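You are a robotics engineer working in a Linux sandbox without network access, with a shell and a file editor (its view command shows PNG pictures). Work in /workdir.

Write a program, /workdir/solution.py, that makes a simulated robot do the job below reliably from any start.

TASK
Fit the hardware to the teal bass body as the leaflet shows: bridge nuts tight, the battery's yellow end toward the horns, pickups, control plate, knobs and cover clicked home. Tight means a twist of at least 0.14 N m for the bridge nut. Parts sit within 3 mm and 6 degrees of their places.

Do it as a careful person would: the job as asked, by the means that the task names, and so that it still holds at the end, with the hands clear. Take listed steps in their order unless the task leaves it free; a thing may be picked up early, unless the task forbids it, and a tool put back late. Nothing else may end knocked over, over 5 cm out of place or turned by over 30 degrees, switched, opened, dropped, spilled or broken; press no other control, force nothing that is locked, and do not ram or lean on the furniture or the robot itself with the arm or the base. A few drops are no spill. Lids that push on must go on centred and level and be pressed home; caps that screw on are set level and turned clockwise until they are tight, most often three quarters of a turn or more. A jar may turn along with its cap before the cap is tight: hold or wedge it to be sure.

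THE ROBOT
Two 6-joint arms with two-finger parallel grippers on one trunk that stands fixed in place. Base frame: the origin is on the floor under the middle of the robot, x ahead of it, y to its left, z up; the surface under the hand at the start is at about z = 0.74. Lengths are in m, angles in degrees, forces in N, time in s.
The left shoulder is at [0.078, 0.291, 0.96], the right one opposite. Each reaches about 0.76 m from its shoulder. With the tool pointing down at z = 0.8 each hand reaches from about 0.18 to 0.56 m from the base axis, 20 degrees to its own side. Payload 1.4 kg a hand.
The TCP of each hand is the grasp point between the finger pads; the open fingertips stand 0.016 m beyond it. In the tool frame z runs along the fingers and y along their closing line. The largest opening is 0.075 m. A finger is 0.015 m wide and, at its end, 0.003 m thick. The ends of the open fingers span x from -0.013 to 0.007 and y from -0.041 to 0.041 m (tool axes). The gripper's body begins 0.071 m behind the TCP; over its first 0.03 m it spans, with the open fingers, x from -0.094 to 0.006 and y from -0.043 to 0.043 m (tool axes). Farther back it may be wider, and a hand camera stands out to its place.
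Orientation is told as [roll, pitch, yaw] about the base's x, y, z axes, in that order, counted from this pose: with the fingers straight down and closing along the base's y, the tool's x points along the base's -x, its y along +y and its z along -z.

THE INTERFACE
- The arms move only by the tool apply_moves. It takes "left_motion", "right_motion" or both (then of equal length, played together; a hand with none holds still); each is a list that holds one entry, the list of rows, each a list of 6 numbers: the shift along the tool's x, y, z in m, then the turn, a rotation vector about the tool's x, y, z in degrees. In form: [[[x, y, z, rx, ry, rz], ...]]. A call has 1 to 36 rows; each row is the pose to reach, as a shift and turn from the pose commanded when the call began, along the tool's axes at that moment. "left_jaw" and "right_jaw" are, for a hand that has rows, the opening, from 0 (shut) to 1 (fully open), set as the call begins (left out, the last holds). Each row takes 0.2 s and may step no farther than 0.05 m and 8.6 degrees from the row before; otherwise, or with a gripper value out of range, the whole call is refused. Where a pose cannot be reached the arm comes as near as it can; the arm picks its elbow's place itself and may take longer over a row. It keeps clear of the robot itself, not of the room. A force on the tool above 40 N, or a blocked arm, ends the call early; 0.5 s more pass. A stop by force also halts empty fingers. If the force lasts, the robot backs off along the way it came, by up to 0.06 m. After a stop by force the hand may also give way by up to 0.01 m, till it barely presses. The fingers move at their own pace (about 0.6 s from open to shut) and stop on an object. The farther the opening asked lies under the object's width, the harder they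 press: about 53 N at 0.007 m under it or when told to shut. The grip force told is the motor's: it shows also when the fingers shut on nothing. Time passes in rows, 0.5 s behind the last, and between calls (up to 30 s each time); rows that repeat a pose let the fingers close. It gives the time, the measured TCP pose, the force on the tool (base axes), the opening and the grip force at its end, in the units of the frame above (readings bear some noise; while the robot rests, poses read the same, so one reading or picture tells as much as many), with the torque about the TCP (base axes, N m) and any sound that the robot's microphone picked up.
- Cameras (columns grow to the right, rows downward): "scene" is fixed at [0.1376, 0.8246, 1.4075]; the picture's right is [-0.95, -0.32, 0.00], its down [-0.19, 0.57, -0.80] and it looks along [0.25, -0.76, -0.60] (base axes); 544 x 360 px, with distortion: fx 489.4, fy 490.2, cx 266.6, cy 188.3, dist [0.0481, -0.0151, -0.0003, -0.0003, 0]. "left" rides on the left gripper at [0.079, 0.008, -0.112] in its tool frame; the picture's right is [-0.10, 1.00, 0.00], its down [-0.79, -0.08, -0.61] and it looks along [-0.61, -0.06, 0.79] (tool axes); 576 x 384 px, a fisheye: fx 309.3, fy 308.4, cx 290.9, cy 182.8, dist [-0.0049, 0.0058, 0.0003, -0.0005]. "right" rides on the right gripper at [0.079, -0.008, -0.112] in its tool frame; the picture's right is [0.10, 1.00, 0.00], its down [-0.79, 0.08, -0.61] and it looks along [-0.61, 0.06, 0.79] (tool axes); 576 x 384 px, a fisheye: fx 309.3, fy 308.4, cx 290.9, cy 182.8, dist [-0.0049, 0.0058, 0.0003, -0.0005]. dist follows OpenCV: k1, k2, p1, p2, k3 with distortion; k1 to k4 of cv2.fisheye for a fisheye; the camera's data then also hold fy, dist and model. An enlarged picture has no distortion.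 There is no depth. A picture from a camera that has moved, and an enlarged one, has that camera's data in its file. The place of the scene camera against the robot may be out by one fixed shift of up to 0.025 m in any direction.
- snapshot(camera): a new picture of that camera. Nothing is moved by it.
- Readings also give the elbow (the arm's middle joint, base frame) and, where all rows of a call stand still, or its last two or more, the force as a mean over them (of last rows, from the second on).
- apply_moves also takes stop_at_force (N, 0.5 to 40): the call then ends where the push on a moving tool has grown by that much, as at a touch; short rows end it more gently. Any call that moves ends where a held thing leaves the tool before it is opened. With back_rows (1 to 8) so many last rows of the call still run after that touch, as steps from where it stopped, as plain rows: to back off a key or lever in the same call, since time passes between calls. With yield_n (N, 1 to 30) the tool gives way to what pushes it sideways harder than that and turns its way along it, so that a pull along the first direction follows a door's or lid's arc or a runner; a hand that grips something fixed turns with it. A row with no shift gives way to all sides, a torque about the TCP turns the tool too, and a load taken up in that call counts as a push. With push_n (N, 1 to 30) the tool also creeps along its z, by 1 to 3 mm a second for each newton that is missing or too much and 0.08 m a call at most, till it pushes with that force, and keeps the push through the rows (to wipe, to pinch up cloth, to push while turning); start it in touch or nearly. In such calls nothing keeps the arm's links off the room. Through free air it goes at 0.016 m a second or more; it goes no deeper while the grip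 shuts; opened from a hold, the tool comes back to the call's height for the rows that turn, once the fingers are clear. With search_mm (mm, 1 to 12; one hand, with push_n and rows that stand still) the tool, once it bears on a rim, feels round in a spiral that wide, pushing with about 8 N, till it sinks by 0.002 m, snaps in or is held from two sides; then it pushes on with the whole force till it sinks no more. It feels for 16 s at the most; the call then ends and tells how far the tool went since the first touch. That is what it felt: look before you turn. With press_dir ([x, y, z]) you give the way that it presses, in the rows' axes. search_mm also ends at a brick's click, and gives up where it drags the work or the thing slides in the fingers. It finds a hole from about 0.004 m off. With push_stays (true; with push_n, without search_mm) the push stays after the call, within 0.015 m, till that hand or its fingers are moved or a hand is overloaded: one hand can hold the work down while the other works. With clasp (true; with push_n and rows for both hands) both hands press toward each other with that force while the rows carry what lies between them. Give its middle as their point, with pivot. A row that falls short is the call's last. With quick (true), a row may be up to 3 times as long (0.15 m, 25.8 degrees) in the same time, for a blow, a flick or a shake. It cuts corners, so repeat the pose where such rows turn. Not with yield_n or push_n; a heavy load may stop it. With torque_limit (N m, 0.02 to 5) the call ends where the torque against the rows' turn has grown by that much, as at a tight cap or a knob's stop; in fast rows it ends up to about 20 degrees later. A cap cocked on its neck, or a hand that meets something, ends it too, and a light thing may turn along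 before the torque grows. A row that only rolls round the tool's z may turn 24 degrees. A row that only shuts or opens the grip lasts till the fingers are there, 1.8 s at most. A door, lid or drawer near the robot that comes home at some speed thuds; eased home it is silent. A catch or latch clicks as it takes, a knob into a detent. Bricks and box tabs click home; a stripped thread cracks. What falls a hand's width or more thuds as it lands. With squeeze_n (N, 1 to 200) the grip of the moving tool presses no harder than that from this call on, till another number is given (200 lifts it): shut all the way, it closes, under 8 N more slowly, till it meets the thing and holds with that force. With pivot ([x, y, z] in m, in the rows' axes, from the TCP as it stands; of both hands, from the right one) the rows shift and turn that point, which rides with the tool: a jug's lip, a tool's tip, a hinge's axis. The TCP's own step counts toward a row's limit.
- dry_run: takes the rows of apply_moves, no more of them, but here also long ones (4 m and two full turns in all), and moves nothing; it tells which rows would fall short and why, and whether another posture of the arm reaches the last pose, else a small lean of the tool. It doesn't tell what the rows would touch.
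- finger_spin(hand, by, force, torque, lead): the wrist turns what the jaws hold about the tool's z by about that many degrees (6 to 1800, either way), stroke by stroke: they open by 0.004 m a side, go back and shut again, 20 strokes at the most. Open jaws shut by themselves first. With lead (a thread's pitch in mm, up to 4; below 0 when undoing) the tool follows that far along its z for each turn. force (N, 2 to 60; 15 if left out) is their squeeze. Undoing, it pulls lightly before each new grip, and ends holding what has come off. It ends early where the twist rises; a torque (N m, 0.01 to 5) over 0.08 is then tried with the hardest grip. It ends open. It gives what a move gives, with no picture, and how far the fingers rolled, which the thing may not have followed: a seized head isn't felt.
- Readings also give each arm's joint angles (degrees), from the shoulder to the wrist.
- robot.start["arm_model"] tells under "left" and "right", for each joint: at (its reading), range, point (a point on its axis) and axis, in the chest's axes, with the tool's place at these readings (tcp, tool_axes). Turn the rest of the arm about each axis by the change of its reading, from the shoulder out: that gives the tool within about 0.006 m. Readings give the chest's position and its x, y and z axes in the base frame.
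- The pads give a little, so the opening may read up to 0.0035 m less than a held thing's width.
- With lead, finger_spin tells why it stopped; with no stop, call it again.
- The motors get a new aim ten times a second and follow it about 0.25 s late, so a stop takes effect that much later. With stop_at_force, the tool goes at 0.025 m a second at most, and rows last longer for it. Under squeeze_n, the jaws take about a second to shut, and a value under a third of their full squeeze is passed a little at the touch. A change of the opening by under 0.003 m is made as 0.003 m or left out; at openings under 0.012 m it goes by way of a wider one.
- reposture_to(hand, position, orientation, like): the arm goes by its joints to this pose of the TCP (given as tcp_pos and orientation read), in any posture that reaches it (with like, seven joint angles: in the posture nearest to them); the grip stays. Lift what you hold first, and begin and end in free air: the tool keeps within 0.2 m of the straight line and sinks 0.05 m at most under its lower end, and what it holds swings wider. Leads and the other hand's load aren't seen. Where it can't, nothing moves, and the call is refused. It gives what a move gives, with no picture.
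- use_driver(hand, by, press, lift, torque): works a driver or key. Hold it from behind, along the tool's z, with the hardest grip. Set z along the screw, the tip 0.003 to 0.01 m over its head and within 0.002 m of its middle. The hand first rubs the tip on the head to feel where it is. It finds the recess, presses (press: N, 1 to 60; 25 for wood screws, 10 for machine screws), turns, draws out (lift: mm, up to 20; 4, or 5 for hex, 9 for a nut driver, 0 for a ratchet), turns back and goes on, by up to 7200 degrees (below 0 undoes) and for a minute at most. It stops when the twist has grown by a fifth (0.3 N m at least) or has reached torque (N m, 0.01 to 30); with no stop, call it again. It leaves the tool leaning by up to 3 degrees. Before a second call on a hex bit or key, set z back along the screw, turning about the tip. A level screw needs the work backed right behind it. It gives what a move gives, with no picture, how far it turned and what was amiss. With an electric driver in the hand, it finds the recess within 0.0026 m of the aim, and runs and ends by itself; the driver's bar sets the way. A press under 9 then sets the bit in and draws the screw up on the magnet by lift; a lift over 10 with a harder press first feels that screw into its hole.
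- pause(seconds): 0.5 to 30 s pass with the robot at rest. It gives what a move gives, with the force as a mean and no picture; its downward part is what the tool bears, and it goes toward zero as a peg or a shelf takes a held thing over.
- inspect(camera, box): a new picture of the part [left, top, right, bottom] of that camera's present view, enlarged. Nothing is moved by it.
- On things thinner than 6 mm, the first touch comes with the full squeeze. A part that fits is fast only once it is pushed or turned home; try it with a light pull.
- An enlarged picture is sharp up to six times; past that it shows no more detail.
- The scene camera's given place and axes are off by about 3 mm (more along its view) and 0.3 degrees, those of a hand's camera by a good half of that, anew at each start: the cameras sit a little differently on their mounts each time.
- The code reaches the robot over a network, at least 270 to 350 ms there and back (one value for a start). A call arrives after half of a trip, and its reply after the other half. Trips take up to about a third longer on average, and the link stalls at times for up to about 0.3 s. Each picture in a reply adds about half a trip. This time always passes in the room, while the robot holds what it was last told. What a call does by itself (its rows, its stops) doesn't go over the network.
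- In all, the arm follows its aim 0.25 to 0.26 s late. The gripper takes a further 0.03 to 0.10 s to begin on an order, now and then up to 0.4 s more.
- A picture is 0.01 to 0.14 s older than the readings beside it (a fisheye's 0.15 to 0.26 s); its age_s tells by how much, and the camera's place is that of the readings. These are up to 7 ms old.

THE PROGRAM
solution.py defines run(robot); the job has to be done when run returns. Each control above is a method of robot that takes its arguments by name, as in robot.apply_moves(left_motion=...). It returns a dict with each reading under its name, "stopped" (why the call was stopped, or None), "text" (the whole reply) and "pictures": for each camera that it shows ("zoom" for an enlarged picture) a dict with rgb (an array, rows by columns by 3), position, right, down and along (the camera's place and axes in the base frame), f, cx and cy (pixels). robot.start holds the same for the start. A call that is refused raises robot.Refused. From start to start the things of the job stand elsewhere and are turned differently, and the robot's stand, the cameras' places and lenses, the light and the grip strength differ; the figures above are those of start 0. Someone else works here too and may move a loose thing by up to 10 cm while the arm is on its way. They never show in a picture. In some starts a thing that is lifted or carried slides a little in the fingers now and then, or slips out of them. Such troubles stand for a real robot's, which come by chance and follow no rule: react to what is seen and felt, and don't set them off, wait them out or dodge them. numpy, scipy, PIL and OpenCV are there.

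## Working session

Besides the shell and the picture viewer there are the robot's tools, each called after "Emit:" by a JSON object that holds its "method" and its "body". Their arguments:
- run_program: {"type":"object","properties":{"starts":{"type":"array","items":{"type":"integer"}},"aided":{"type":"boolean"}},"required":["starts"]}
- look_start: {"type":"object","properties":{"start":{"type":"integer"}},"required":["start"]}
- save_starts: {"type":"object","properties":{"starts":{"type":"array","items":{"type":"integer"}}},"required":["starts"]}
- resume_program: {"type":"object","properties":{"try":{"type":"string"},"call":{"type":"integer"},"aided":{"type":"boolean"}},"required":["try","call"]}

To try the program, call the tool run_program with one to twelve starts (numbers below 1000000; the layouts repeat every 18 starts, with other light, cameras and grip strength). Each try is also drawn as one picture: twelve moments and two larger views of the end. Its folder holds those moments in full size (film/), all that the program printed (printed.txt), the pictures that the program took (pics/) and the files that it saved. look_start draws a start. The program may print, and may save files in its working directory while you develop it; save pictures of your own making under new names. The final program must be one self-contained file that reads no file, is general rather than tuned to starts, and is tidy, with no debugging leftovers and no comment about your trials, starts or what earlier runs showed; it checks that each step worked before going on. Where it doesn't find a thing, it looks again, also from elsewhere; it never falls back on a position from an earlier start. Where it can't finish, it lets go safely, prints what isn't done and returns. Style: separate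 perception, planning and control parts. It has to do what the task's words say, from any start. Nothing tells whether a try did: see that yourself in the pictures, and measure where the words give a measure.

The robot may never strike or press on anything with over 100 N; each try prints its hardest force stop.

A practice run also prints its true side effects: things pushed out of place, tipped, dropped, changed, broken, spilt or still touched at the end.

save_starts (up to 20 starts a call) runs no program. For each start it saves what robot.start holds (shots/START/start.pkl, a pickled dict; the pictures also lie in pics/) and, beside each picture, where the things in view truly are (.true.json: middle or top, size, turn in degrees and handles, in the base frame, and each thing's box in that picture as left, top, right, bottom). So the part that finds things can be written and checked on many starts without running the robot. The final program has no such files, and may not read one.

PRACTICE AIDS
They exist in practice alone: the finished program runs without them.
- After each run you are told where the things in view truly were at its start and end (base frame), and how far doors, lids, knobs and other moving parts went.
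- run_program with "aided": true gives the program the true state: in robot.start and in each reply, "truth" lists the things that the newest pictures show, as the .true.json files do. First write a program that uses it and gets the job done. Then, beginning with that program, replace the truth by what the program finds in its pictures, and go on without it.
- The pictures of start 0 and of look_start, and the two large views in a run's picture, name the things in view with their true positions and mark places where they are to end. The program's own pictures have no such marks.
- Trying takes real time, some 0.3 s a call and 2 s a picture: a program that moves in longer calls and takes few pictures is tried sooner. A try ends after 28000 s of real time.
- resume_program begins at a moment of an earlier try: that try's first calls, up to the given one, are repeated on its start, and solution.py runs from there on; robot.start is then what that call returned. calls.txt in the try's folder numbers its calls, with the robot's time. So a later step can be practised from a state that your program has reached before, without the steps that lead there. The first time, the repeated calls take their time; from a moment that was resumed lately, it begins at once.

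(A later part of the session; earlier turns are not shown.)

```bash
cd /workdir && cat src/80_handling.py src/90_job.py
```

```text
# ======================================================================================
# Control: taking parts, setting them down and putting them in
# ======================================================================================

STROKE_STEP, HOP, CLICK_FORCES = 5, 0.005, (10, 18, 26, 33)


def nearest_twin(kind, seat, pose):
    """The seat, turned as the part may be so that it is nearest to this pose."""
    if kind.round:
        return shift(seat[:3, 3]) @ swing(pose[:3, 2], seat[:3, 2]) @ spin(pose)
    return min(seat @ kind.twins, key=lambda twin: gap(twin, pose)[1])


class Hold:
    """A part between an arm's fingers; the grip is its pose in the tool's frame."""

    def __init__(self, arm, part, grip, carry):
        self.arm, self.part, self.kind, self.rough = arm, part, part.kind, carry.rough
        self.width = arm.opening if carry.rough else carry.width
        self.way_back = replace(carry, place=arm.tool, grasp=inverse(grip), rest=part.pose)
        self.set_grip(grip)

    def set_grip(self, grip):
        shape = self.kind.shape
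        self.grip, self.arm.load = grip, apply(grip, np.vstack([shape.hull, shape.skin[::4]]))

    @property
    def pose(self):
        return self.arm.tool @ self.grip

    @property
    def firm(self):
        least = max(0.005, self.width / 3) if self.rough else self.width - 0.0045
        return least < self.arm.opening < self.width + 0.003

    def tool_for(self, pose):
        return pose @ inverse(self.grip)

    def check(self):
        if not self.firm:
            raise Trouble(f"the {self.kind.name} is not in the fingers as it should be")

    def refit(self, view, play, blockers=()):
        """See how the part sits, known to so many mm; it may have slid down or swung."""
        self.check()
        tool, pose = self.arm.tool, self.pose
        down = np.r_[upward(tool), 0, 0, 0] * 2.5 * MM
        prior = np.linalg.inv(np.linalg.inv(doubt((play, 0.4, play), (0.5, 3, 0.5), tool))
                              + np.outer(down, down))
        pivot = apply(tool, 0.008 * Z)
        fit = fit_shape(self.kind.shape, pose, [view], prior, (2, 1.5, 1, 0.7, 0.5), pivot, blockers)
        for slid, swung in product((0, 0.005, 0.01), (0, -12, 12)):
            if fit.support < 0.5:
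                guess = (shift(pivot - slid * upward(tool)) @ turn(tool[:3, 1], swung)
                         @ shift(-pivot) @ pose)
                other = fit_shape(self.kind.shape, guess, [view], prior / 3,
                                  (4, 3, 2, 1.5, 1, 0.7, 0.5), pivot, blockers)
                fit = other if other.support > fit.support + 0.08 else fit
        if fit.support < 0.25:
            raise Trouble(f"the {self.kind.name} does not show in the fingers")
        self.set_grip(inverse(tool) @ fit.pose)
        return fit

    def look(self, play):
        """Make sure of the part in the fingers; how a pinched one sits is left open."""
        self.check()
        if not self.rough:
            self.refit(self.arm.enlarge(apply(self.pose, self.kind.shape.hull), 0.012), play)

    def lower(self, pose, beyond):
        """Go down gently to this pose of the part, and so much farther as far as it can."""
        self.arm.glide(self.tool_for(shift(0, 0, -beyond) @ pose), stride=0.003, bearing=True)
        self.check()

    def release(self, spare, carried=True):
        """Stop pressing and open the fingers by that much."""
        self.arm.load = None
        self.arm.relax()
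        self.arm.set_jaw(self.width + spare, 3)
        if carried:
            self.part.pose = self.pose


class Fitter:
    """Brings one part after another to its seat."""

    def __init__(self, bench):
        self.bench, self.hold, self.stance = bench, None, None

    def plan(self, part, seat):
        """The next carry; the clutter counts for less if there is no safe way otherwise."""
        bench, best, least = self.bench, None, np.inf
        arms = {hand: arm.kinematics for hand, arm in bench.arms.items()}
        for doubted, risk in ((0, 0), (0.005, 1), (0.015, 4), (1, 6)):
            terrain = bench.room_for(part, doubted)
            for rough in (False, True):
                if least > 5 + risk:
                    carry = (plan_pinch(terrain, arms, part, bench.rng) if rough
                             else plan_carry(terrain, arms, part, seat))
                    if carry and carry.risk + risk + 2 * rough < least:
                        best, least = carry, carry.risk + risk + 2 * rough
        drag = plan_drag(bench.room_for(part, 0.005), arms, part) if least > 7 else None
        return drag if drag and drag.risk < least else best

    def sight(self, arm, part):
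        """The pose of a loose part as the hand over it sees it."""
        kind, view = part.kind, arm.enlarge(part.hull, 0.014)
        flat = gap(flattened(kind, part.pose), np.eye(4))[1] < 3
        prior = doubt((4, 4, 1.2), (0.7, 0.7, 5) if flat else (3, 3, 5))
        blockers = [(self.bench.terrain([part], 1), np.eye(4), 0.0)]
        fit = max((fit_shape(kind.shape, part.pose, [view], prior, spans + (2, 1.5, 1, 0.7),
                             part.centre, blockers) for spans in ((3,), (7, 5, 3))),
                  key=lambda fit: fit.support)
        if fit.support < 0.4:
            part.studied = False
            raise Trouble(f"the {kind.name} does not lie as it did")
        return fit.pose

    def come_over(self, part, move):
        """Bring the hand close over a part; returns its arm and the move's pick as now seen."""
        bench, self.stance = self.bench, move.pick
        arm, terrain = bench.use(move.hand), bench.terrain(doubted=0.015)
        arm.go(terrain, approach(terrain, arm.kinematics, move.pick, move.opening), move.opening,
               0.008)
        seen = self.sight(arm, part)
        if part.kind.round:
            seen = nearest_twin(part.kind, seen, part.pose)
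        tool, part.pose = seen @ inverse(part.pose) @ move.pick, seen
        arm.glide(hovering(tool, 0.022))
        arm.settle_at(hovering(tool, 0.022), 0.0012, 2)
        return arm, tool

    def drag(self, part, drag):
        """Slide a part along under the tips of the closed fingers."""
        arm, tool = self.come_over(part, drag)
        arm.set_jaw(0)
        arm.glide(hovering(tool, -0.003), stride=0.004, bearing=True)
        start, part.studied = arm.tool, False
        moves = shift(np.outer(np.linspace(0, 1, 12), drag.move))
        points = apply(moves, apply(tool @ inverse(drag.pick), drag.point)[None])[:, 0]
        arm.bear_down(start, points[0], 3)
        arm.follow(arm.kinematics.pressing(moves @ start, points, 3), 0.004, bearing=True)
        arm.relax()
        part.pose = shift((arm.tool - start)[:3, 3] * [1, 1, 0]) @ part.pose
        arm.rise(HOVER)

    def take(self, part, carry):
        """Close the fingers on a part, lift it and see how it sits in them."""
        arm, tool = self.come_over(part, carry)
        arm.glide(tool, stride=0.006, bearing=True)
        if gap(arm.tool, tool)[0] > 0.0015:
            arm.glide(tool, stride=0.006, bearing=True)
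        grip = inverse(arm.tool) @ tool @ inverse(carry.grasp)
        arm.set_jaw(0, 3, 200 * part.kind.size + 4 if carry.rough else 200)
        grip = shift(0, -apply(grip, carry.grasp[:3, 3])[1], 0) @ grip
        self.hold, part.studied = Hold(arm, part, grip, carry), False
        self.hold.check()
        self.bench.loose.remove(part)
        arm.rise(HOVER + 0.005)
        self.hold.look(1.2)

    def let_go(self, spare, parts):
        hold, self.hold = self.hold, None
        hold.release(spare)
        parts.append(hold.part)
        hold.arm.rise(HOVER)

    def set_down(self, carry):
        """Put the held part where the carry ends, so that it comes to lie as planned."""
        bench, hold, arm, self.stance = self.bench, self.hold, self.hold.arm, carry.place
        pose = carry.place @ inverse(carry.grasp)
        tool = hold.tool_for(nearest_twin(hold.kind, pose, carry.place @ hold.grip))
        arm.go(bench.terrain(doubted=0.015), arm.kinematics.solve(hovering(tool)), None, 0.008)
        with suppress(Trouble):
            hold.look(0.4)
        hold.check()
        pose = nearest_twin(hold.kind, pose, hold.pose)
        arm.settle_at(hold.tool_for(shift(0, 0, 0.008) @ pose), 0.002, 2)
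        for beyond in (0.005, 0.009):
            hold.lower(pose, beyond)
            if (pose - hold.pose)[2, 3] < beyond - 0.003:
                break
        self.let_go(WIDE, bench.loose)
        part, ground = hold.part, apply(carry.rest, hold.kind.shape.hull)[:, 2].min()
        part.pose = lay_down(part.kind, flattened(part.kind, part.pose) @ spin(part.pose),
                             np.r_[part.centre[:2], ground])
        part.studied = not carry.rough

    def see_seat(self, view, kind, number, hidden):
        """Where a seat truly is, by the body and by the part on which it lies."""
        bench = self.bench
        blockers = [(part.kind.shape, part.pose, MM) for part in bench.fitted] + hidden
        pivot = (bench.body @ kind.seat(number))[:3, 3]
        fit = fit_shape(BODY, bench.body, [view], doubt(1.5, 0.3), (4, 3, 2, 1.5, 1, 0.7, 0.5),
                        pivot, blockers)
        body = fit.pose
        if kind.host:
            blockers = [entry for entry in blockers if entry[0] is not kind.host.shape]
            fit = fit_shape(kind.host.shape, body @ kind.host.seat(0), [view],
                            doubt((0.8, 0.8, 0.4), (0.2, 0.2, 0.7)), (2.5, 2, 1.5, 1, 0.7, 0.5),
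                            pivot, blockers + [(BODY_BLOCK, body, -0.5 * MM)])
        if fit.support < 0.3:
            raise Trouble(f"the seat of the {kind.name} does not show")
        if gap(level(body, BODY_TOP), bench.body)[0] > 0.002:
            bench.settle(body, bench.mat)
        return (fit.pose @ inverse(kind.host.seat(0)) if kind.host else body) @ kind.seat(number)

    def aim(self, number):
        """The seat, as one picture shows it together with the held part."""
        hold, kind = self.hold, self.hold.kind
        seat = self.bench.body @ kind.seat(number)
        view = hold.arm.enlarge(np.vstack([apply(pose, kind.shape.hull)
                                           for pose in (seat, hold.pose)]), 0.028)
        hold.refit(view, 0.3, [(BODY_BLOCK, self.bench.body, 0.0)]
                   + [(part.kind.shape, part.pose, 0.5 * MM) for part in self.bench.fitted])
        seat = self.see_seat(view, kind, number, [(kind.shape, hold.pose, MM)])
        return nearest_twin(kind, seat, hold.pose), view

    def enter(self, carry, number):
        """Hop the held part onto its seat until it sinks in; returns the seat as last seen."""
        bench, hold, arm, kind = self.bench, self.hold, self.hold.arm, self.hold.kind
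        entry, caught = kind.entry * MM, (2 if kind is NUT else 3.5) * MM
        seat = nearest_twin(kind, bench.body @ kind.seat(number), carry.place @ hold.grip)
        arm.go(bench.terrain(doubted=0.015),
               arm.kinematics.solve(hold.tool_for(shift(0, 0, entry + 0.012) @ seat)), None, 0.006)
        seat, _ = self.aim(number)
        arm.settle_at(hold.tool_for(shift(0, 0, entry + HOP + MM) @ seat), 0.0004, 3)
        seat, _ = self.aim(number)
        drift = np.zeros(3)
        for attempt in range(24):
            aside = 0.45 * MM * np.sqrt(max(attempt - 2, 0)) * turn(Z, 137 * attempt)[:3, 0]
            if kind is NUT and attempt % 6 == 1:
                aside = 0.0055 * arm.tool[:3, 1]  # on the stud's tip, to tell its height
            arm.settle_at(hold.tool_for(shift(aside + (entry + HOP) * Z) @ seat), 0.0004, 3)
            hold.lower(shift(aside - drift + entry * Z) @ seat, 0.003)
            arm.bear_down(arm.tool, apply(hold.pose, kind.middle), 4.5)
            landed = (hold.pose - seat)[:3, 3] - aside
            seat, view = self.aim(number)
            sunk = entry - (hold.pose - seat)[2, 3]
            if sunk > caught:
                return seat
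            drift += 0.4 * landed * [1, 1, 0]
            ray = unit(view.eye - hold.pose[:3, 3])
            hold.set_grip(inverse(arm.tool) @ shift(ray * np.clip(sunk / ray[2], -0.003, 0.003))
                          @ hold.pose)
            arm.rise(HOP + MM)
        raise Trouble(f"the {kind.name} does not enter its seat")

    def press(self, arm, tool, point, forces):
        """Press with growing force until a click is heard; tells whether it was."""
        link, snaps = self.bench.link, self.bench.link.snaps
        with suppress(Trouble):
            for force in forces:
                if arm.bear_down(tool, point, force)["stopped"] or link.snaps > snaps:
                    break
        arm.relax()
        return link.snaps > snaps

    def insert(self, carry, number):
        """Put the held part into its seat, as deep as the fingers can take it, and let go."""
        bench, hold, arm, kind = self.bench, self.hold, self.hold.arm, self.hold.kind
        snaps, self.stance = bench.link.snaps, carry.place
        seat = self.enter(carry, number)
        pose = shift(0, 0, (seat - hold.pose)[2, 3] + 0.006 * (kind is NUT)) @ hold.pose
        tool, point = hold.tool_for(pose), apply(pose, kind.middle)
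        if kind is NUT or hand_fits(bench.room_for(hold.part, 1), tool[None],
                                    hold.width + RELEASE)[0]:
            hold.lower(pose, 0.004)
            self.press(arm, tool, point, CLICK_FORCES if kind.clicks else (4,))
        else:
            hold.lower(shift(0, 0, kind.let_go * MM) @ pose, 0.0)
        self.let_go(RELEASE + MM, bench.fitted)
        hold.part.pose, hold.part.number = bench.body @ kind.seat(number), number
        hold.part.fast = kind is not NUT and (bench.link.snaps > snaps or not kind.clicks)

    def measure(self, arm, part, number):
        """How far above its seat a fitted part stands."""
        kind, bench = part.kind, self.bench
        arm.back_off(bench.terrain(doubted=1), 0.003)
        arm.set_jaw(OPEN)
        view = arm.enlarge(part.hull, 0.028)
        seat = self.see_seat(view, kind, number, [])
        body = seat @ inverse(kind.seat(number))
        blockers = [(BODY_BLOCK, body, 0.0)] + [
            (other.kind.shape, body @ inverse(bench.body) @ other.pose, 0.0)
            for other in bench.fitted if other is not part]
        fit = max((fit_shape(kind.shape, shift(0, 0, height) @ seat, [view],
                             doubt((0.4, 0.4, 3), (1.5, 1.5, 0.7)), (2.5, 2, 1.5, 1, 0.7, 0.5),
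                             blockers=blockers)
                   for height in np.arange(0, kind.entry, 3.5) * MM), key=lambda fit: fit.support)
        if fit.support < 0.35:
            bench.loosen(part)
            raise Trouble(f"the {kind.name} is not in its seat")
        return (fit.pose - seat)[2, 3]

    def push_home(self, part):
        """Press on a part that lies in its seat with the tips of the closed fingers."""
        bench, kind = self.bench, part.kind
        terrain = bench.terrain(doubted=1)
        points = apply(part.pose, [(x, 0, 0) for x in ((-0.02, 0.02) if kind is PLATE else (0,))])
        points[:, 2] = terrain.height(points)
        (tools, points), costs = fingertips_at(points), {}
        for hand, arm in bench.arms.items():
            costs[hand] = stance_costs(terrain, arm.kinematics, shift(0, 0, 0.004) @ tools, 0.0)
            fits = np.isfinite(costs[hand])
            costs[hand][fits] += 5 * ~can_press(arm.kinematics, tools[fits], points[fits])
        hand = min(HANDS, key=lambda hand: costs[hand].min())
        best = costs[hand].argmin()
        if not np.isfinite(costs[hand][best]):
            raise Trouble(f"no way to press the {kind.name}")
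        arm, tool, point = bench.use(hand), tools[best], points[best]
        bench.shunned.append(tool)
        arm.go(terrain, arm.kinematics.solve(hovering(tool, 0.025)), 0.0, 0.006)
        arm.settle_at(hovering(tool, 0.008), 0.001, 3)
        arm.glide(hovering(tool, -0.003), stride=0.003, bearing=True)
        part.fast |= self.press(arm, tool, point, CLICK_FORCES if kind.clicks else (8,))
        arm.rise(HOVER)
        return arm

    def turning_ways(self, part, arm, terrain):
        """The tool's poses along the best clockwise stroke on a nut, and how far it turns."""
        best, step = (0, None), STROKE_STEP
        for tilt in np.arange(-30, 46, 7.5):
            tools = (shift(part.pose[:3, 3] + 0.011 * Z) @ turn(Z, -np.arange(0, 720, step))
                     @ turn(Y, tilt) @ DOWN @ shift(0, 0, 0.003 - TIP))
            q = arm.kinematics.solve(tools)
            fits = np.isfinite(stance_costs(terrain, arm.kinematics, tools, 0.0237 + 0.008))
            fits[1:] &= np.abs(np.diff(q, axis=0)).max(1) < 3 * step
            for first in np.flatnonzero(fits[:len(fits) // 2]):
                count = np.cumprod(fits[first:first + 44]).sum()
                if step * (count - 1) - abs(tilt) > best[0]:
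                    best = (step * (count - 1) - abs(tilt), tools[first:first + count])
        return best

    def tighten(self, part, number, height, torque=0.3):
        """Screw a nut down its stud, stroke by stroke, until it takes that twist."""
        bench, width = self.bench, 0.0237
        terrain = bench.terrain([part], 1)
        ways = {hand: self.turning_ways(part, arm, terrain) for hand, arm in bench.arms.items()}
        hand = max(HANDS, key=lambda hand: ways[hand][0])
        if ways[hand][0] < 15:
            raise Trouble("no room to turn the bridge nut")
        arm, way = bench.use(hand), ways[hand][1]
        arm.go(bench.terrain(doubted=1), arm.kinematics.solve(hovering(way[len(way) // 2])), OPEN,
               0.006)
        view = arm.enlarge(part.hull, 0.028)
        way = shift((self.see_seat(view, NUT, number, []) - part.pose)[:3, 3]) @ way
        arm.set_jaw(width + 0.008)
        arm.settle_at(shift(0, 0, height + 0.018) @ way[len(way) // 2], 0.001, 2)
        back = way[len(way) // 2::-1]
        turned = 0.0
        while turned < 10 * 360:
            lift = shift(0, 0, max(height - turned / 360 * MM, 0))
            arm.follow(arm.kinematics.solve(lift @ back), sweep=8)
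            arm.settle_at(lift @ way[0], 0.001, 2)
            arm.set_jaw(0, 3)
            if not 0.019 < arm.opening < 0.026:
                raise Trouble("the bridge nut is not between the fingers")
            before = arm.reading("ft_torque")[2]
            reply = arm.follow(arm.kinematics.solve(lift @ way), sweep=6, bearing=True,
                               torque_limit=torque)
            tight = reply["stopped"] and self.wring(arm, part, before, torque) > 0.7 * torque
            reached = np.argmin([gap(arm.tool, tool)[1] for tool in way])
            arm.relax()
            arm.set_jaw(width + 0.008)
            if tight:
                part.fast = True
                arm.rise(HOVER)
                return arm
            turned, back = turned + max(reached * STROKE_STEP, 30), way[reached::-1]
        raise Trouble("the bridge nut does not get tight")

    def wring(self, arm, part, before, torque):
        """Turn a gripped nut on by a few degrees, up to that twist; returns the twist felt."""
        start, felt = arm.tool, []
        for degrees in np.arange(2, 15, 1.5):
            tool = shift(part.centre) @ turn(Z, -degrees) @ shift(-part.centre) @ start
            arm.glide(tool, bearing=True, settle=3)
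            felt.append(arm.reading("ft_torque")[2] - before)
            if min(felt[-2:]) > torque:
                break
        return np.sort(felt)[-2:].mean()

    def bring(self, kind, number):
        """Put a loose part into that seat, by as many carries as it takes; returns the last arm."""
        bench = self.bench
        part = bench.seek(kind)
        for _ in range(6):
            if not part.studied:
                bench.study(part)
            carry = self.plan(part, bench.body @ kind.seat(number))
            if not carry:
                raise Trouble(f"no way to take the {kind.name} to its seat")
            if isinstance(carry, Drag):
                self.drag(part, carry)
                continue
            self.take(part, carry)
            if carry.rest is None:
                self.insert(carry, number)
                return bench.arms[carry.hand]
            self.set_down(carry)
        raise Trouble(f"the {kind.name} does not come to lie as it is needed")

    def fit(self, kind, number):
        """Fill a seat, or go on with the part that is in it, and see that the part is home."""
        bench = self.bench
        arm = (bench.look_at((bench.body @ kind.seat(number, 0.02))[:3, 3], kind.size)
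               if bench.seated(kind, number) else self.bring(kind, number))
        part = bench.seated(kind, number)
        for _ in range(3):
            height = self.measure(arm, part, number)
            if height < 0.0018 and part.fast:
                return
            arm = self.tighten(part, number, height) if kind is NUT else self.push_home(part)
        if self.measure(arm, part, number) > 0.0018 or not part.fast:
            raise Trouble(f"the {kind.name} does not go home")

    def recover(self):
        """After a mishap: put back what is still held, and get both hands open and clear."""
        bench, hold = self.bench, self.hold
        if self.stance is not None:
            bench.shunned.append(self.stance)
        if hold and hold.firm:
            if hold.part in bench.loose:
                bench.loose.remove(hold.part)
            with suppress(Trouble):
                hold.arm.relax()
                hold.arm.back_off(bench.terrain(doubted=1))
                self.set_down(hold.way_back)
                hold.part.studied = False
        if self.hold:
            self.give_up()
        for arm in bench.arms.values():
            with suppress(Trouble):
                arm.relax()
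                arm.back_off(bench.terrain(doubted=0.015))
        self.stance = None

    def give_up(self):
        """Open the fingers where they are, after lowering what they may still hold."""
        bench, hold, arm = self.bench, self.hold, self.hold.arm
        self.hold, taken, held = None, hold.part not in bench.loose, arm.opening > 0.004
        if taken and held:
            hull = apply(hold.pose, hold.kind.shape.hull)
            drop = (hull[:, 2] - bench.terrain(doubted=1).height(hull)).min()
            with suppress(Trouble):
                arm.glide(shift(0, 0, -max(drop, 0)) @ arm.tool, stride=0.006, bearing=True)
        hold.release(max(arm.opening - hold.width, 0) + WIDE, taken)
        if taken:
            (bench.loosen if held else bench.lose)(hold.part)




# ======================================================================================
# The job
# ======================================================================================

class Job:
    """The steps of the leaflet, each tried again after a mishap."""

    ATTEMPTS = 10

    def __init__(self, robot):
        self.bench = Bench(robot)
        self.fitter = Fitter(self.bench)
        self.todo = [kind for kind in LEAFLET_ORDER for _ in kind.seats]

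    def persist(self, step, *arguments):
        """Do a step; after a mishap clear the hands, look at the body and try again."""
        for attempt in range(1, self.ATTEMPTS + 1):
            try:
                return step(*arguments)
            except Trouble as trouble:
                if self.bench.body is not None:
                    self.fitter.recover()
                if attempt == self.ATTEMPTS:
                    raise
                print(f"Trying again: {trouble}.")
                if self.bench.body is not None:
                    with suppress(Trouble):
                        self.bench.find_body_again()

    def next_seat(self, kind):
        """The free seat nearest to the robot, as the fingers slant away from it."""
        free = [number for number in range(len(kind.seats)) if not self.bench.seated(kind, number)]
        return min(free, key=lambda number: (self.bench.body @ kind.seat(number))[0, 3])

    def prepare(self):
        self.persist(self.bench.set_up)
        self.persist(self.bench.find_parts, self.bench.floor())

    def assemble(self):
        while self.todo:
            self.persist(self.fitter.fit, self.todo[0], self.next_seat(self.todo[0]))
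            self.todo.pop(0)
            self.bench.shunned.clear()

    def withdraw(self):
        """Take both hands away from the work."""
        if self.bench.body is not None:
            for arm in self.bench.arms.values():
                with suppress(Trouble):
                    arm.go(self.bench.terrain(), PARKED)


def run(robot):
    job = Job(robot)
    try:
        job.prepare()
        job.assemble()
    except Trouble as trouble:
        print(f"Stopped: {trouble}.")
    job.withdraw()
    print("Not done: " + ", ".join(kind.name for kind in job.todo) + "." if job.todo
          else "All hardware is fitted.")
```

```bash
cd /workdir && cat dev/st.py dev/d_base.py dev/d_run.py dev/sh.sh; cat dev/d_log.py | head -150
```

```text
import sys;sys.path.insert(0,'/workdir/dev')
from util import *
import __main__,lib;__main__.__dict__.update(vars(lib))
exec(open('/workdir/dev/d_base.py').read())
def state(t):
    f=sorted(glob.glob('/workdir/dev/states/%s_*'%t),key=os.path.getmtime)[-1]
    with open(f,'rb') as fh:
        start,n=pickle.load(fh);u=U(fh);u.robot=None;b,_=u.load()
    b.settle(b.body,b.mat);return b
def pit(t): return int(round(np.degrees(np.arcsin(t[2,0]))))
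def hmap(T,centre=None,half=.12,scale=4,pts=None,top=.81):
    h=T.heights;im=cv2.applyColorMap((np.clip((h-.735)/(top-.735),0,1)*255).astype(np.uint8),cv2.COLORMAP_TURBO)[...,::-1]
    if centre is None: centre,half,scale=np.array([.45,0,0]),np.array([.35,.62,0]),2
    (x0,y0),(x1,y1)=(T.GRID.index(centre+s*np.array(half)) for s in(-1,1))
    im=cv2.resize(np.ascontiguousarray(im[x0:x1,y0:y1]),None,fx=scale,fy=scale,interpolation=cv2.INTER_NEAREST)
    for p in ([] if pts is None else pts):
        c=((p[:2]-T.GRID.LOW)/T.GRID.cell-[x0,y0])*scale;cv2.circle(im,(int(c[1]),int(c[0])),1,(255,255,255),-1)
    return im[::-1,::-1]
def show(c): return '%s c%.1f w%.0f o%.0f %d>%d %s'%(c.hand,c.cost,c.width*1e3,c.opening*1e3,pit(c.pick),pit(c.place),'' if c.rest is None else (c.rest[:3,3]*1e3).round())
def load_view(b,run,name):
    d=json.load(open(f'/workdir/runs/{run}/pics/{name}.json'));d['rgb']=cv2.imread(f'/workdir/runs/{run}/pics/{name}.png')[...,::-1].copy()
    hand=name.split('_')[1];arm=b.arms[hand];v=View(d)
    told=inverse(arm.mount)@arm.lens.pose
    v.hand,v.read,v.white=hand,v.pose@inverse(told),arm.white;v.local=arm.lens.pose
    q=arm.kinematics.ideal.solve(v.read);v.pose=arm.kinematics.forward(q+arm.kinematics.error(q))@v.local
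    v.blockers=[(shape,inverse(v.local)@pose) for shape,pose in hand_solids(OPEN)]
    return v
def snaps(run,lo=0,hi=1e9):
    n=[os.path.basename(f)[:-4] for f in glob.glob(f'/workdir/runs/{run}/pics/*.png') if 'zoom' not in f and 'scene' not in f]
    return sorted([x for x in n if lo<=int(x.split('_')[0])<=hi],key=lambda x:int(x.split('_')[0]))
import pickle,time,sys,os,glob,json
np.set_printoptions(suppress=True,precision=2,linewidth=190)
KINDS={k.name:k for k in LEAFLET_ORDER}
TRUE_NAMES={'bass bridge':BRIDGE,'string saddle':SADDLE,'bass battery':BATTERY,'wide pickup':WIDE_PICKUP,'slim pickup':SLIM_PICKUP,'bridge nut':NUT,'control plate':PLATE,'dome knob':KNOB,'battery cover':COVER}
def mm6(p): return twist(p)*[1e3,1e3,1e3,1,1,1]
class Dev:
    """robot wrapper that counts calls"""
    def __init__(s,robot,start=None,n=0): s._r=robot;s.start=start or robot.start;s.Refused=robot.Refused;s.n=n;s.truth=None
    def __getattr__(s,name):
        def f(**k):
            s.n+=1;r=getattr(s._r,name)(**k)
            if r.get('truth'): s.truth=r['truth']
            return r
        return f
def skey(r): return '%.1f_%s'%(r['time'],'_'.join('%d'%round(1e4*x) for x in list(r['left_tcp_pos'])+list(r['right_tcp_pos'])))
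class P(pickle.Pickler):
    def persistent_id(s,o):
        if isinstance(o,Kind): return ('kind',o.name)
        if isinstance(o,Dev): return ('robot',)
        if isinstance(o,Terrain): return ('none',)
        if isinstance(o,Shape):
            for n,x in dict(globals(),**{'F%d'%i:f for i,f in FINGERS.items()}).items():
                if x is o: return ('shape',n)
        if isinstance(o,type) and o.__name__ in globals() and globals()[o.__name__] is o: return ('shape',o.__name__)
class U(pickle.Unpickler):
    def persistent_load(s,p):
        if p[0]=='kind': return KINDS[p[1]]
        if p[0]=='robot': return s.robot
        if p[0]=='shape': return dict(globals(),**{'F%d'%i:f for i,f in FINGERS.items()})[p[1]]
def checkpoint(b,label,extra=None):
    r=b.link.robot;b.link.call('pause',seconds=.5)
    with open('/workdir/dev/states/%s.pkl'%skey(b.link.readings),'wb') as f:
        pickle.dump((r.start,r.n),f);P(f).dump((b,extra))
    print('CHECKPOINT',label,'call',r.n,'t',b.link.readings['time'])
def restore(robot):
    key=np.array(skey(robot.start).split('_'),float)
    if key[0]<1: return None,None
    fs=sorted(glob.glob('/workdir/dev/states/*.pkl'),key=os.path.getmtime)[::-1]
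    d=[np.abs(np.array(os.path.basename(f)[:-4].split('_'),float)-key).sum() for f in fs];p=fs[int(np.argmin(d))];print('restore',skey(robot.start),p,min(d))
    with open(p,'rb') as f:
        start,n=pickle.load(f);u=U(f);u.robot=Dev(robot,start,n);b,extra=u.load()
    b.link.readings=robot.start;b.settle(b.body,b.mat);return b,extra
def layout_truth(start):
    best=None
    for s in range(18):
        d={}
        for c in ['scene','left','right']:
            for t in json.load(open(f'/workdir/shots/{s}/pics/000_{c}.true.json'))['things']: d[(t['name'],tuple(t['centre']))]=t
        tr=start['truth'];tr=tr['things'] if isinstance(tr,dict) else tr
        n=sum((t['name'],tuple(t['centre'])) in d for t in tr)
        if best is None or n>best[0]: best=(n,list(d.values()))
    return best[1]
def truth_parts(b,things):
    t=[t for t in things if t['name']=='bass body'][0]
    fix=b.body@shift(-.0016,-.0029,-.0095)@inverse(shift(*t['centre'][:2],.7825)@turn(Z,t['yaw']));out=[]
    for t in things:
        if t['name'] in TRUE_NAMES:
            k=TRUE_NAMES[t['name']];out.append(Part(k,fix@shift(t['centre'])@turn(Z,t['yaw'])@turn(X,t['tilt'])@shift(-k.middle)))
    return out
def pic(name,v,items,blockers=()):
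    im=(255*(v.rgb/255)**.8).astype(np.uint8).copy();cols=[(255,0,255),(0,255,0),(255,60,0),(0,160,255)]
    for k,(shape,pose) in enumerate(items):
        Q=apply(pose,shape.edges(apply(inverse(pose),v.eye)).points);Q=Q[v.shows(Q,0,blockers)]
        for p in v.project(Q): cv2.circle(im,(int(p[0]*16),int(p[1]*16)),14,cols[k%4],-1,cv2.LINE_AA,4)
    pic.n=getattr(pic,'n',0)+1
    pickle.dump(({k:x for k,x in vars(v).items() if k not in('cache','blockers')},[p for _,p in v.blockers],[p for _,p in items]),open('v_%03d_%s.pkl'%(pic.n,name),'wb'))
    cv2.putText(im,name,(3,20),0,.7,(255,255,0),2);cv2.imwrite('o_%03d_%s.png'%(pic.n,name),im[...,::-1])
def brief(r):
    t=r['text'];keep=[l for l in t.split('\n') if not any(l.startswith(x) for x in('left','right','chest','time','truth'))]
    return ' / '.join(keep)[:300]
import traceback,resource
VERBOSE=False
real_run=run
def a_fit(r,x,f,k,n):
    checkpoint(f.bench,k.name)
wrap(Fitter,'fit',a_fit,lambda f,k,n:print('==',k.name,n))
def b_rec(f):
    print('  TROUBLE',tt(),sys.exc_info()[1]);'view' in LAST and pic('trouble',LAST['view'],[])
wrap(Fitter,'recover',None,b_rec)
wrap(globals(),'calibrate',lambda r,*a:LAST.update(misses=r[1]))
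def a_find(r,x,b,pts,*a):
    print('find',len(pts),'missing',{k.name:int(b.missing(k)) for k in LEAFLET_ORDER if b.missing(k)},'exams',ME.get('exams'),tt(),[desc(p) for p in b.loose if p not in x or VERBOSE])
    if not a: checkpoint(b,'inventory')
wrap(Bench,'find_parts',a_find,lambda b,*a:list(b.loose))
wrap(Bench,'set_up',lambda r,x,b:(print('misses',p3(LAST['misses'])),checkpoint(b,'set_up')))
def run(robot):
    b,x=restore(robot);job=Job(Dev(robot)) if b is None else Job.__new__(Job)
    if b is not None:
        job.bench=b;job.fitter=Fitter(b);job.todo=[k for k in LEAFLET_ORDER for _ in k.seats][len(b.fitted):]
        for k,v in vars(Bench(b.link.robot)).items(): vars(b).setdefault(k,v)
        job.prepare=lambda:b.loose or b.fitted or b.find_parts(b.floor())
    ME['b']=job.bench;globals()['Job']=lambda robot:job
    out=sys.stdout;sys.stdout=open('log.txt','w',buffering=1)
    try: real_run(robot)
    except Exception: traceback.print_exc(file=sys.stdout);traceback.print_exc(limit=-2,file=out)
    sys.stdout=out
    lines=open('log.txt').read().split('\n')
    print('\n'.join(l[:150] for l in lines if l.startswith(('  TROUBLE','Stopped','Not done','All hard'))))
    print('hops',sum(l.startswith('   aim') for l in lines)-2*len(job.bench.fitted),tt(),'cpu %.0f mem %d'%(time.process_time(),resource.getrusage(0).ru_maxrss/1e3))
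sed 's/stopped in row/st/; s/: the torque grew by the amount asked; the commanded pose is now the measured one//; s/; the commanded pose is now the measured one//' $1/log.txt | grep -v "^   ! .*st [0-9]* (.* hand) \[\]" | cut -c1-200
T0=time.time();ME={}
def tt(): return '[%d|%d]'%(ME['b'].link.robot.n,time.time()-T0)
def wrap(cls,name,after=None,before=None):
    f=getattr(cls,name) if not isinstance(cls,dict) else cls[name]
    def g(*a,**k):
        x=before(*a,**k) if before else None
        r=f(*a,**k)
        if after: after(r,x,*a,**k)
        return r
    cls.__setitem__(name,g) if isinstance(cls,dict) else setattr(cls,name,g)
LAST={}
wrap(Arm,'enlarge',lambda r,x,*a,**k:LAST.update(view=r))
wrap(globals(),'fit_shape',lambda r,x,shape,*a,**k:LAST.update({shape:r}))
def p3(v,n=1): return '('+' '.join('%.*f'%(n,x) for x in v)+')'
def desc(p): return '%s %s T%d s%.2f'%(p.kind.name,p3(p.centre*1e3,0),angle(p.pose[:3,2],Z),p.support)
def pit(t): return int(round(np.degrees(np.arcsin(t[2,0]))))
wrap(Link,'call',lambda r,x,s,c,**k:(r.get('stopped') or 'heard' in r['text'] or 'short' in r['text']) and print('   !',tt(),(r.get('stopped') or '')[:70],[l[:170] for l in r['text'].split('\n') if l.startswith('heard') or 'short' in l]))
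def a_exam(r,x,b,blob,*a):
    new=[p for p in b.loose if p not in x];pic('ex',LAST['view'],[(p.kind.shape,p.pose) for p in new])
    print('  exam',blob.sort,p3(blob.point*1e3,0),int(blob.length*1e3),[desc(p) for p in new])
    ME['exams']=ME.get('exams',0)+1
wrap(Bench,'examine',a_exam,lambda b,*a:list(b.loose))
def a_rec(r,x,*a): LAST['found']=r
wrap(globals(),'recognise',a_rec)
def a_study(r,x,b,part):
    f=LAST['found'];print('  study',tt(),desc(part),'n',len(f.views),'sup %.2f col %.2f sure %.1f'%(f.support,f.colour,min(f.sureness,9)))
    pic('study',f.views[-1],[(part.kind.shape,f.poses[-1])])
wrap(Bench,'study',a_study)
wrap(Fitter,'plan',lambda c,x,*a:c and print('  plan DRAG',tt(),c.hand,'r%.1f'%c.risk,p3(c.move*1e3),pit(c.pick),int(heading(c.pick[:3,0]))) if isinstance(c,Drag) else c and print('  plan',tt(),c.hand,'ROUGH'*c.rough,'c%.1f r%.1f w%.0f o%.0f %d>%d'%(c.cost,c.risk,c.width*1e3,c.opening*1e3,pit(c.pick),pit(c.place)),'' if c.rest is None else 'rest '+p3(c.rest[:3,3]*1e3,0)))
def a_sight(r,x,f,arm,part):
    print('  sight',p3((apply(r,part.kind.middle)-part.centre)*1e3),'%.1f deg'%part.kind.turn_between(r,part.pose),'sup %.2f'%LAST[part.kind.shape].support);pic('sight',LAST['view'],[(part.kind.shape,r)])
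wrap(Fitter,'sight',a_sight)
def a_refit(r,x,h,view,play,*a):
    LAST['refit']='held %s %.2f'%(p3(mm6(h.grip@inverse(x))),r.support)
    if play>.35: print('  '+LAST['refit'],'w%.1f'%(h.arm.opening*1e3));pic('held',view,[(h.kind.shape,r.pose)])
wrap(Hold,'refit',a_refit,lambda h,*a:h.grip)
def a_aim(r,x,f,n):
    seat,v=r;h=f.hold;k=h.kind;d=mm6(h.pose@inverse(seat));d[:3]=(h.pose-seat)[:3,3]*1e3-[0,0,k.entry]
    print('   aim off',p3(d),LAST['refit'],'seat',p3((seat-f.bench.body@k.seat(n))[:3,3]*1e3),'%.2f'%LAST[BODY].support,'%.2f'%LAST[k.host.shape].support if k.host else '')
    pic('aim',v,[(BODY,LAST[BODY].pose),(k.shape,h.pose)]+([(k.host.shape,LAST[k.host.shape].pose)] if k.host else []))
wrap(Fitter,'aim',a_aim)
wrap(Arm,'bear_down',lambda r,x,arm,tool,point,force:force!=4.5 and print('   bear',force,p3((arm.tool-tool)[:3,3]*1e3),'%.1f deg'%gap(arm.tool,tool)[1],'F',p3(arm.reading('force'),0)))
def a_meas(r,x,f,arm,part,n):
    tr=[t for t in f.bench.link.robot.truth or [] if TRUE_NAMES.get(t['name']) is part.kind and np.linalg.norm(np.array(t['centre'])-part.centre)<.015]
    print('  measure',tt(),'%.1f'%(r*1e3),[(t['centre'],t['tilt']) for t in tr]);pic('meas',LAST['view'],[(part.kind.shape,shift(0,0,r)@LAST['seat'])],[(BODY_BLOCK,f.bench.body,0)])
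wrap(Fitter,'measure',a_meas);wrap(Fitter,'see_seat',lambda r,*a:LAST.update(seat=r))
wrap(Fitter,'wring',lambda r,x,f,arm,part,before,t:print('   wring',tt(),'%.2f before %.2f turned %.0f'%(r,before,gap(x,arm.tool)[1])),lambda f,arm,*a:arm.tool)
```

```bash
cd /workdir && ls runs | tail -30; ls runs/038_start46 | head -30; grep -n "blob\|survey\|examine\|CHECKPOINT" runs/038_start46/log.txt | head -60; df -h /workdir | tail -1
```

```text
029_start2
029_start7
030_start18
030_start21
030_start23
030_start26
030_start27
030_start29
030_start31
030_start34
031_start18
032_start31
033_start31
034_start31
035_start36
035_start37
035_start38
035_start39
035_start40
035_start41
036_start4
037_start4
038_start42
038_start43
038_start44
038_start45
038_start46
038_start47
039_start7
040_start7
calls.txt
film
film.png
log.txt
o_001_ex.png
o_002_ex.png
o_003_ex.png
o_004_ex.png
o_005_ex.png
o_006_ex.png
o_007_ex.png
o_008_ex.png
o_009_ex.png
o_010_ex.png
o_011_ex.png
o_012_ex.png
o_013_ex.png
o_014_ex.png
o_015_ex.png
o_016_ex.png
o_017_ex.png
o_018_ex.png
o_019_ex.png
o_020_ex.png
o_021_ex.png
o_022_ex.png
o_023_ex.png
o_024_ex.png
o_025_ex.png
o_026_ex.png
2:CHECKPOINT set_up call 46 t 121.9
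32:CHECKPOINT inventory call 140 t 456.2
47:CHECKPOINT wide pickup call 197 t 556.9
64:CHECKPOINT slim pickup call 263 t 689.6
75:CHECKPOINT bridge call 299 t 747.0
89:CHECKPOINT bridge nut call 426 t 1057.6
103:CHECKPOINT bridge nut call 555 t 1369.0
118:CHECKPOINT saddle call 611 t 1467.7
130:CHECKPOINT saddle call 661 t 1555.3
141:CHECKPOINT saddle call 696 t 1614.1
158:CHECKPOINT saddle call 775 t 1758.0
172:CHECKPOINT control plate call 824 t 1845.8
185:CHECKPOINT knob call 863 t 1911.5
224:CHECKPOINT knob call 1001 t 2177.8
/dev/vda        252G  8.7G   73G  11% /
```

```bash
cd /workdir && sed -n 1,33p runs/038_start46/log.txt | cut -c1-220; sed -n 224,260p runs/038_start46/log.txt | cut -c1-200; cat dev/util.py
```

```text
misses (1.9 1.7 0.9 3.1 2.3 1.5 1.3 2.0 1.3 0.8 2.0 1.9 2.3 3.6)
CHECKPOINT set_up call 46 t 121.9
  exam pale (306 -284 760) 110 ['wide pickup (310 -286 768) T0 s0.85']
  exam broken (505 -398 760) 102 ['slim pickup (506 -398 762) T88 s0.83', 'battery cover (580 -335 763) T9 s0.85']
  exam pale (406 -282 760) 50 []
  exam blue (515 -274 760) 42 ['battery (511 -270 765) T0 s0.72']
  exam pale (450 -254 760) 28 ['knob (452 -254 762) T0 s0.60']
  exam pale (414 -375 760) 19 []
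  exam pale (402 -366 760) 12 ['control plate (407 -329 770) T0 s0.67']
  exam broken (530 -374 760) 151 []
  exam pale (344 -172 760) 22 []
  exam pale (452 -179 760) 19 []
  exam pale (456 -201 760) 9 []
  exam broken (325 251 760) 143 ['bridge (327 250 758) T0 s0.78', 'bridge nut (305 316 759) T0 s0.73']
  exam pale (435 211 760) 34 ['bridge nut (436 210 759) T1 s0.71']
  exam pale (590 237 760) 32 ['saddle (592 237 762) T1 s0.56']
  exam yellow (584 343 760) 28 ['saddle (584 340 762) T0 s0.63']
  exam pale (464 306 760) 26 ['saddle (464 305 762) T1 s0.64']
  exam pale (250 85 760) 52 []
  exam pale (248 40 760) 27 []
  exam pale (254 18 760) 14 []
  exam pale (272 -423 760) 25 ['knob (266 -423 750) T87 s0.70']
  exam yellow (433 388 760) 21 ['saddle (434 387 747) T88 s0.72']
  exam pale (264 -489 760) 36 []
  exam yellow (531 472 760) 30 []
  exam yellow (598 475 760) 8 []
  exam yellow (553 479 760) 7 []
  exam pale (766 490 760) 31 []
  exam pale (456 475 760) 16 []
  exam pale (455 513 760) 24 []
find 1061 missing {'knob': 1} exams 28 [139|479] ['wide pickup (310 -286 768) T0 s0.85', 'slim pickup (506 -398 762) T88 s0.83', 'battery cover (580 -335 763) T9 s0.85', 'battery (511 -270 765) T0 s0.72', 'knob (452 -254
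CHECKPOINT inventory call 140 t 456.2
== wide pickup 0
CHECKPOINT knob call 1001 t 2177.8
== knob 0
  exam pale (248 101 760) 43 []
find 130 missing {'knob': 1} exams 30 [1007|1538] []
  exam pale (388 -91 800) 44 []
  exam pale (392 -3 800) 41 []
  exam pale (343 -167 760) 19 []
  exam pale (385 167 800) 33 []
  exam pale (467 32 800) 26 []
  exam pale (481 13 800) 16 []
  exam pale (371 156 800) 11 []
  exam pale (752 487 760) 17 []
find 1294 missing {'knob': 1} exams 38 [1061|1613] []
  TROUBLE [1061|1613] a knob is not to be found
Trying again: a knob is not to be found.
== knob 0
find 130 missing {'knob': 1} exams 38 [1070|1624] []
  exam pale (424 -18 800) 29 []
  exam pale (277 -149 760) 57 []
  exam pale (280 -65 760) 33 []
  exam pale (384 -96 800) 32 []
  exam pale (452 -178 760) 24 []
  exam pale (345 -168 760) 22 []
  exam pale (358 -149 800) 14 []
  exam pale (431 -145 800) 13 []
  exam pale (388 -191 760) 8 []
  exam pale (304 -122 800) 8 []
  exam pale (398 81 800) 50 []
  exam pale (494 15 800) 11 []
  exam pale (254 106 760) 8 []
  exam pale (485 440 760) 11 []
find 1294 missing {'knob': 1} exams 52 [1136|1738] []
  TROUBLE [1136|1738] a knob is not to be found
Trying again: a knob is not to be found.
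== knob 0
find 130 missing {'knob': 1} exams 52 [1144|1747] []
  exam pale (357 -140 800) 34 []
import pickle,json,cv2,numpy as np,time
from lib import *
np.set_printoptions(suppress=True,precision=2,linewidth=170)
def save(p,im): cv2.imwrite(p,np.ascontiguousarray(im[...,::-1]))
def tile(ims,cols,size=None):
    if size: ims=[cv2.resize(i,size,interpolation=cv2.INTER_AREA) for i in ims]
    ims=list(ims)
    while len(ims)%cols: ims.append(ims[0]*0)
    return np.vstack([np.hstack(ims[i:i+cols]) for i in range(0,len(ims),cols)])
def overlay(v,items,scale=1,gamma=.8,text=None,crop=None,blockers=()):
    im=cv2.resize((255*(v.rgb/255)**gamma).astype(np.uint8),None,fx=scale,fy=scale,interpolation=cv2.INTER_CUBIC)
    cols=[(255,0,255),(0,255,0),(255,60,0),(0,160,255)]
    for k,(shape,pose) in enumerate(items):
        P=apply(pose,shape.edges(apply(inverse(pose),v.eye)).points);P=P[v.shows(P,0,blockers)]
        for p in (v.project(P)+.5)*scale-.5: cv2.circle(im,(int(p[0]*16),int(p[1]*16)),10,cols[k%4],-1,cv2.LINE_AA,4)
    if text: cv2.putText(im,text,(3,18),0,.6,(255,255,0),2)
    return im
def rectify(v,F,xr,yr,res):
    xs=np.arange(xr[0],xr[1],res);ys=np.arange(yr[1],yr[0],-res)
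    X_,Y_=np.meshgrid(xs,ys);P=apply(F,np.stack([X_,Y_,0*X_],-1))
    return cv2.remap(v.rgb,v.project(P).astype(np.float32),None,cv2.INTER_LINEAR)
def grid(im,xr,yr,res,step=0.02):
    im=im.copy()
    for x in np.arange(np.ceil(xr[0]/step)*step,xr[1],step):
        u=int(round((x-xr[0])/res));cv2.line(im,(u,0),(u,im.shape[0]),(255,0,255),1);cv2.putText(im,'%d'%round(x*1000),(u+2,12),0,.4,(255,255,0))
    for y in np.arange(np.ceil(yr[0]/step)*step,yr[1],step):
        u=int(round((yr[1]-y)/res));cv2.line(im,(0,u),(im.shape[1],u),(255,0,255),1);cv2.putText(im,'%d'%round(y*1000),(2,u-2),0,.4,(255,255,0))
    return im
def start_of(s): return pickle.load(open(f'/workdir/shots/{s%18}/start.pkl','rb'))
def truth_of(s):
    d={}
    for c in ['scene','left','right']:
        for t in json.load(open(f'/workdir/shots/{s%18}/pics/000_{c}.true.json'))['things']: d[(t['name'],tuple(t['centre']))]=t
    return list(d.values())
def read_pose(r,h):
    T=shift(r[h+'_tcp_pos']);T[:3,:3]=Rotation.from_euler('xyz',r[h+'_orientation'],degrees=True).as_matrix();return T@DOWN
def refine_params(make,p0,groups,sig=None,iters=3,span=.8,verbose=True):
    """groups: list of [views, pose, prior(6x6), blockers]; fits shape parameters (mm) and poses together"""
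    from scipy.spatial import cKDTree
    names=list(p0);p=np.array([p0[k] for k in names],float);first=p.copy()
    sg=np.array([(sig or {}).get(k,2.) for k in names])
    for g in groups: g.append(g[1].copy()) if len(g)==4 else None
    for it in range(iters):
        shape=make(**dict(zip(names,p)));alts=[make(**dict(zip(names,p+.1*e))) for e in np.eye(len(p))]
        H=np.diag(sg**-2.);b=(first-p)/sg**2;sup=[]
        for g in groups:
            views,pose,prior,bl,guess=g
            f=fit_shape(shape,guess,views,prior,(span*1.5,span),blockers=bl,start=pose);g[1]=pose=f.pose;sup.append(f.support)
            Js=[];rs=[];ws=[]
            for v in views:
                m=match_edges(v,shape,pose,span*MM,pose[:3,3],bl)
                if not m: continue
                def dist(sh):
                    e=sh.edges(apply(inverse(pose),v.eye));P=apply(pose,e.points);uv=v.project(P);t=unit(v.project(P+1e-4*e.along@pose[:3,:3].T)-uv)
                    n=t[:,::-1]*[1,-1];sc=v.scale(pose[:3,3])*sh.step*2
                    key=lambda uv,n:np.c_[uv,sc*(n[:,0]**2-n[:,1]**2),sc*2*n[:,0]*n[:,1]]
                    d,i=cKDTree(key(uv,n)).query(key(m.pixels,m.normal))
                    return ((uv[i]-m.pixels)*n[i]).sum(1)*np.sign((n[i]*m.normal).sum(1))
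                D=np.array([dist(a) for a in alts]).T/.1;D[abs(D)>2*MM*v.scale(pose[:3,3])]=0
                o=m.strength*np.exp(-.5*(m.offset/(max(2.5*m.grain,.3*span*MM*v.scale(pose[:3,3]))))**2);k=o.argmax(1);i=np.arange(len(k))
                Js.append(np.c_[D,m.slope]);rs.append(m.offset[i,k]);ws.append(o[i,k]*m.weight/m.grain**2)
            if not Js: continue
            J=np.vstack(Js);r=np.concatenate(rs);w=np.concatenate(ws);A=(J*w[:,None]).T@J;c=J.T@(w*r);n=len(p)
            dm=np.r_[pose[:3,3]-guess[:3,3],np.radians(twist(pose@inverse(guess))[3:])]
            A[n:,n:]+=prior;c[n:]-=prior@dm;S=A[:n,n:]@np.linalg.inv(A[n:,n:])
            H+=A[:n,:n]-S@A[n:,:n];b+=c[:n]-S@c[n:]
        p+=np.linalg.solve(H,b)
    if verbose: print('support %.2f'%np.mean(sup),' '.join('%s=%.2f(%.2f)'%(k,v,s) for k,v,s in zip(names,p,np.sqrt(np.diag(np.linalg.inv(H))))))
    return dict(zip(names,p))
def hand_view(pic,r,h,kin=None,mount=np.eye(4),opening=None):
    v=View(pic);A=read_pose(r,h);C=mount@inverse(A)@v.pose
    v.hand,v.read=h,A;v.local=C
    v.pose=(kin.true_pose(A) if kin else A)@C
    v.blockers=[(s,inverse(C)@p) for s,p in hand_solids(r[h+'_width'])]
    return v
def unstrip(d):
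    v=View.__new__(View);v.__dict__.update(d);v.cache={}
    v.blockers=[(s,inverse(v.local)@p) for s,p in hand_solids(OPEN)];return v
import glob
def logs(pattern): return {int(p.split('start')[1].split('/')[0]):pickle.load(open(p,'rb')) for p in sorted(glob.glob(f'/workdir/runs/{pattern}_start*/log.pkl'))}
def loadv(path):
    d,bl,items=pickle.load(open(path,'rb'));v=View.__new__(View);v.__dict__.update(d);v.cache={}
    v.blockers=list(zip([FINGERS[1],FINGERS[-1],RAILS],bl));return v,items
```

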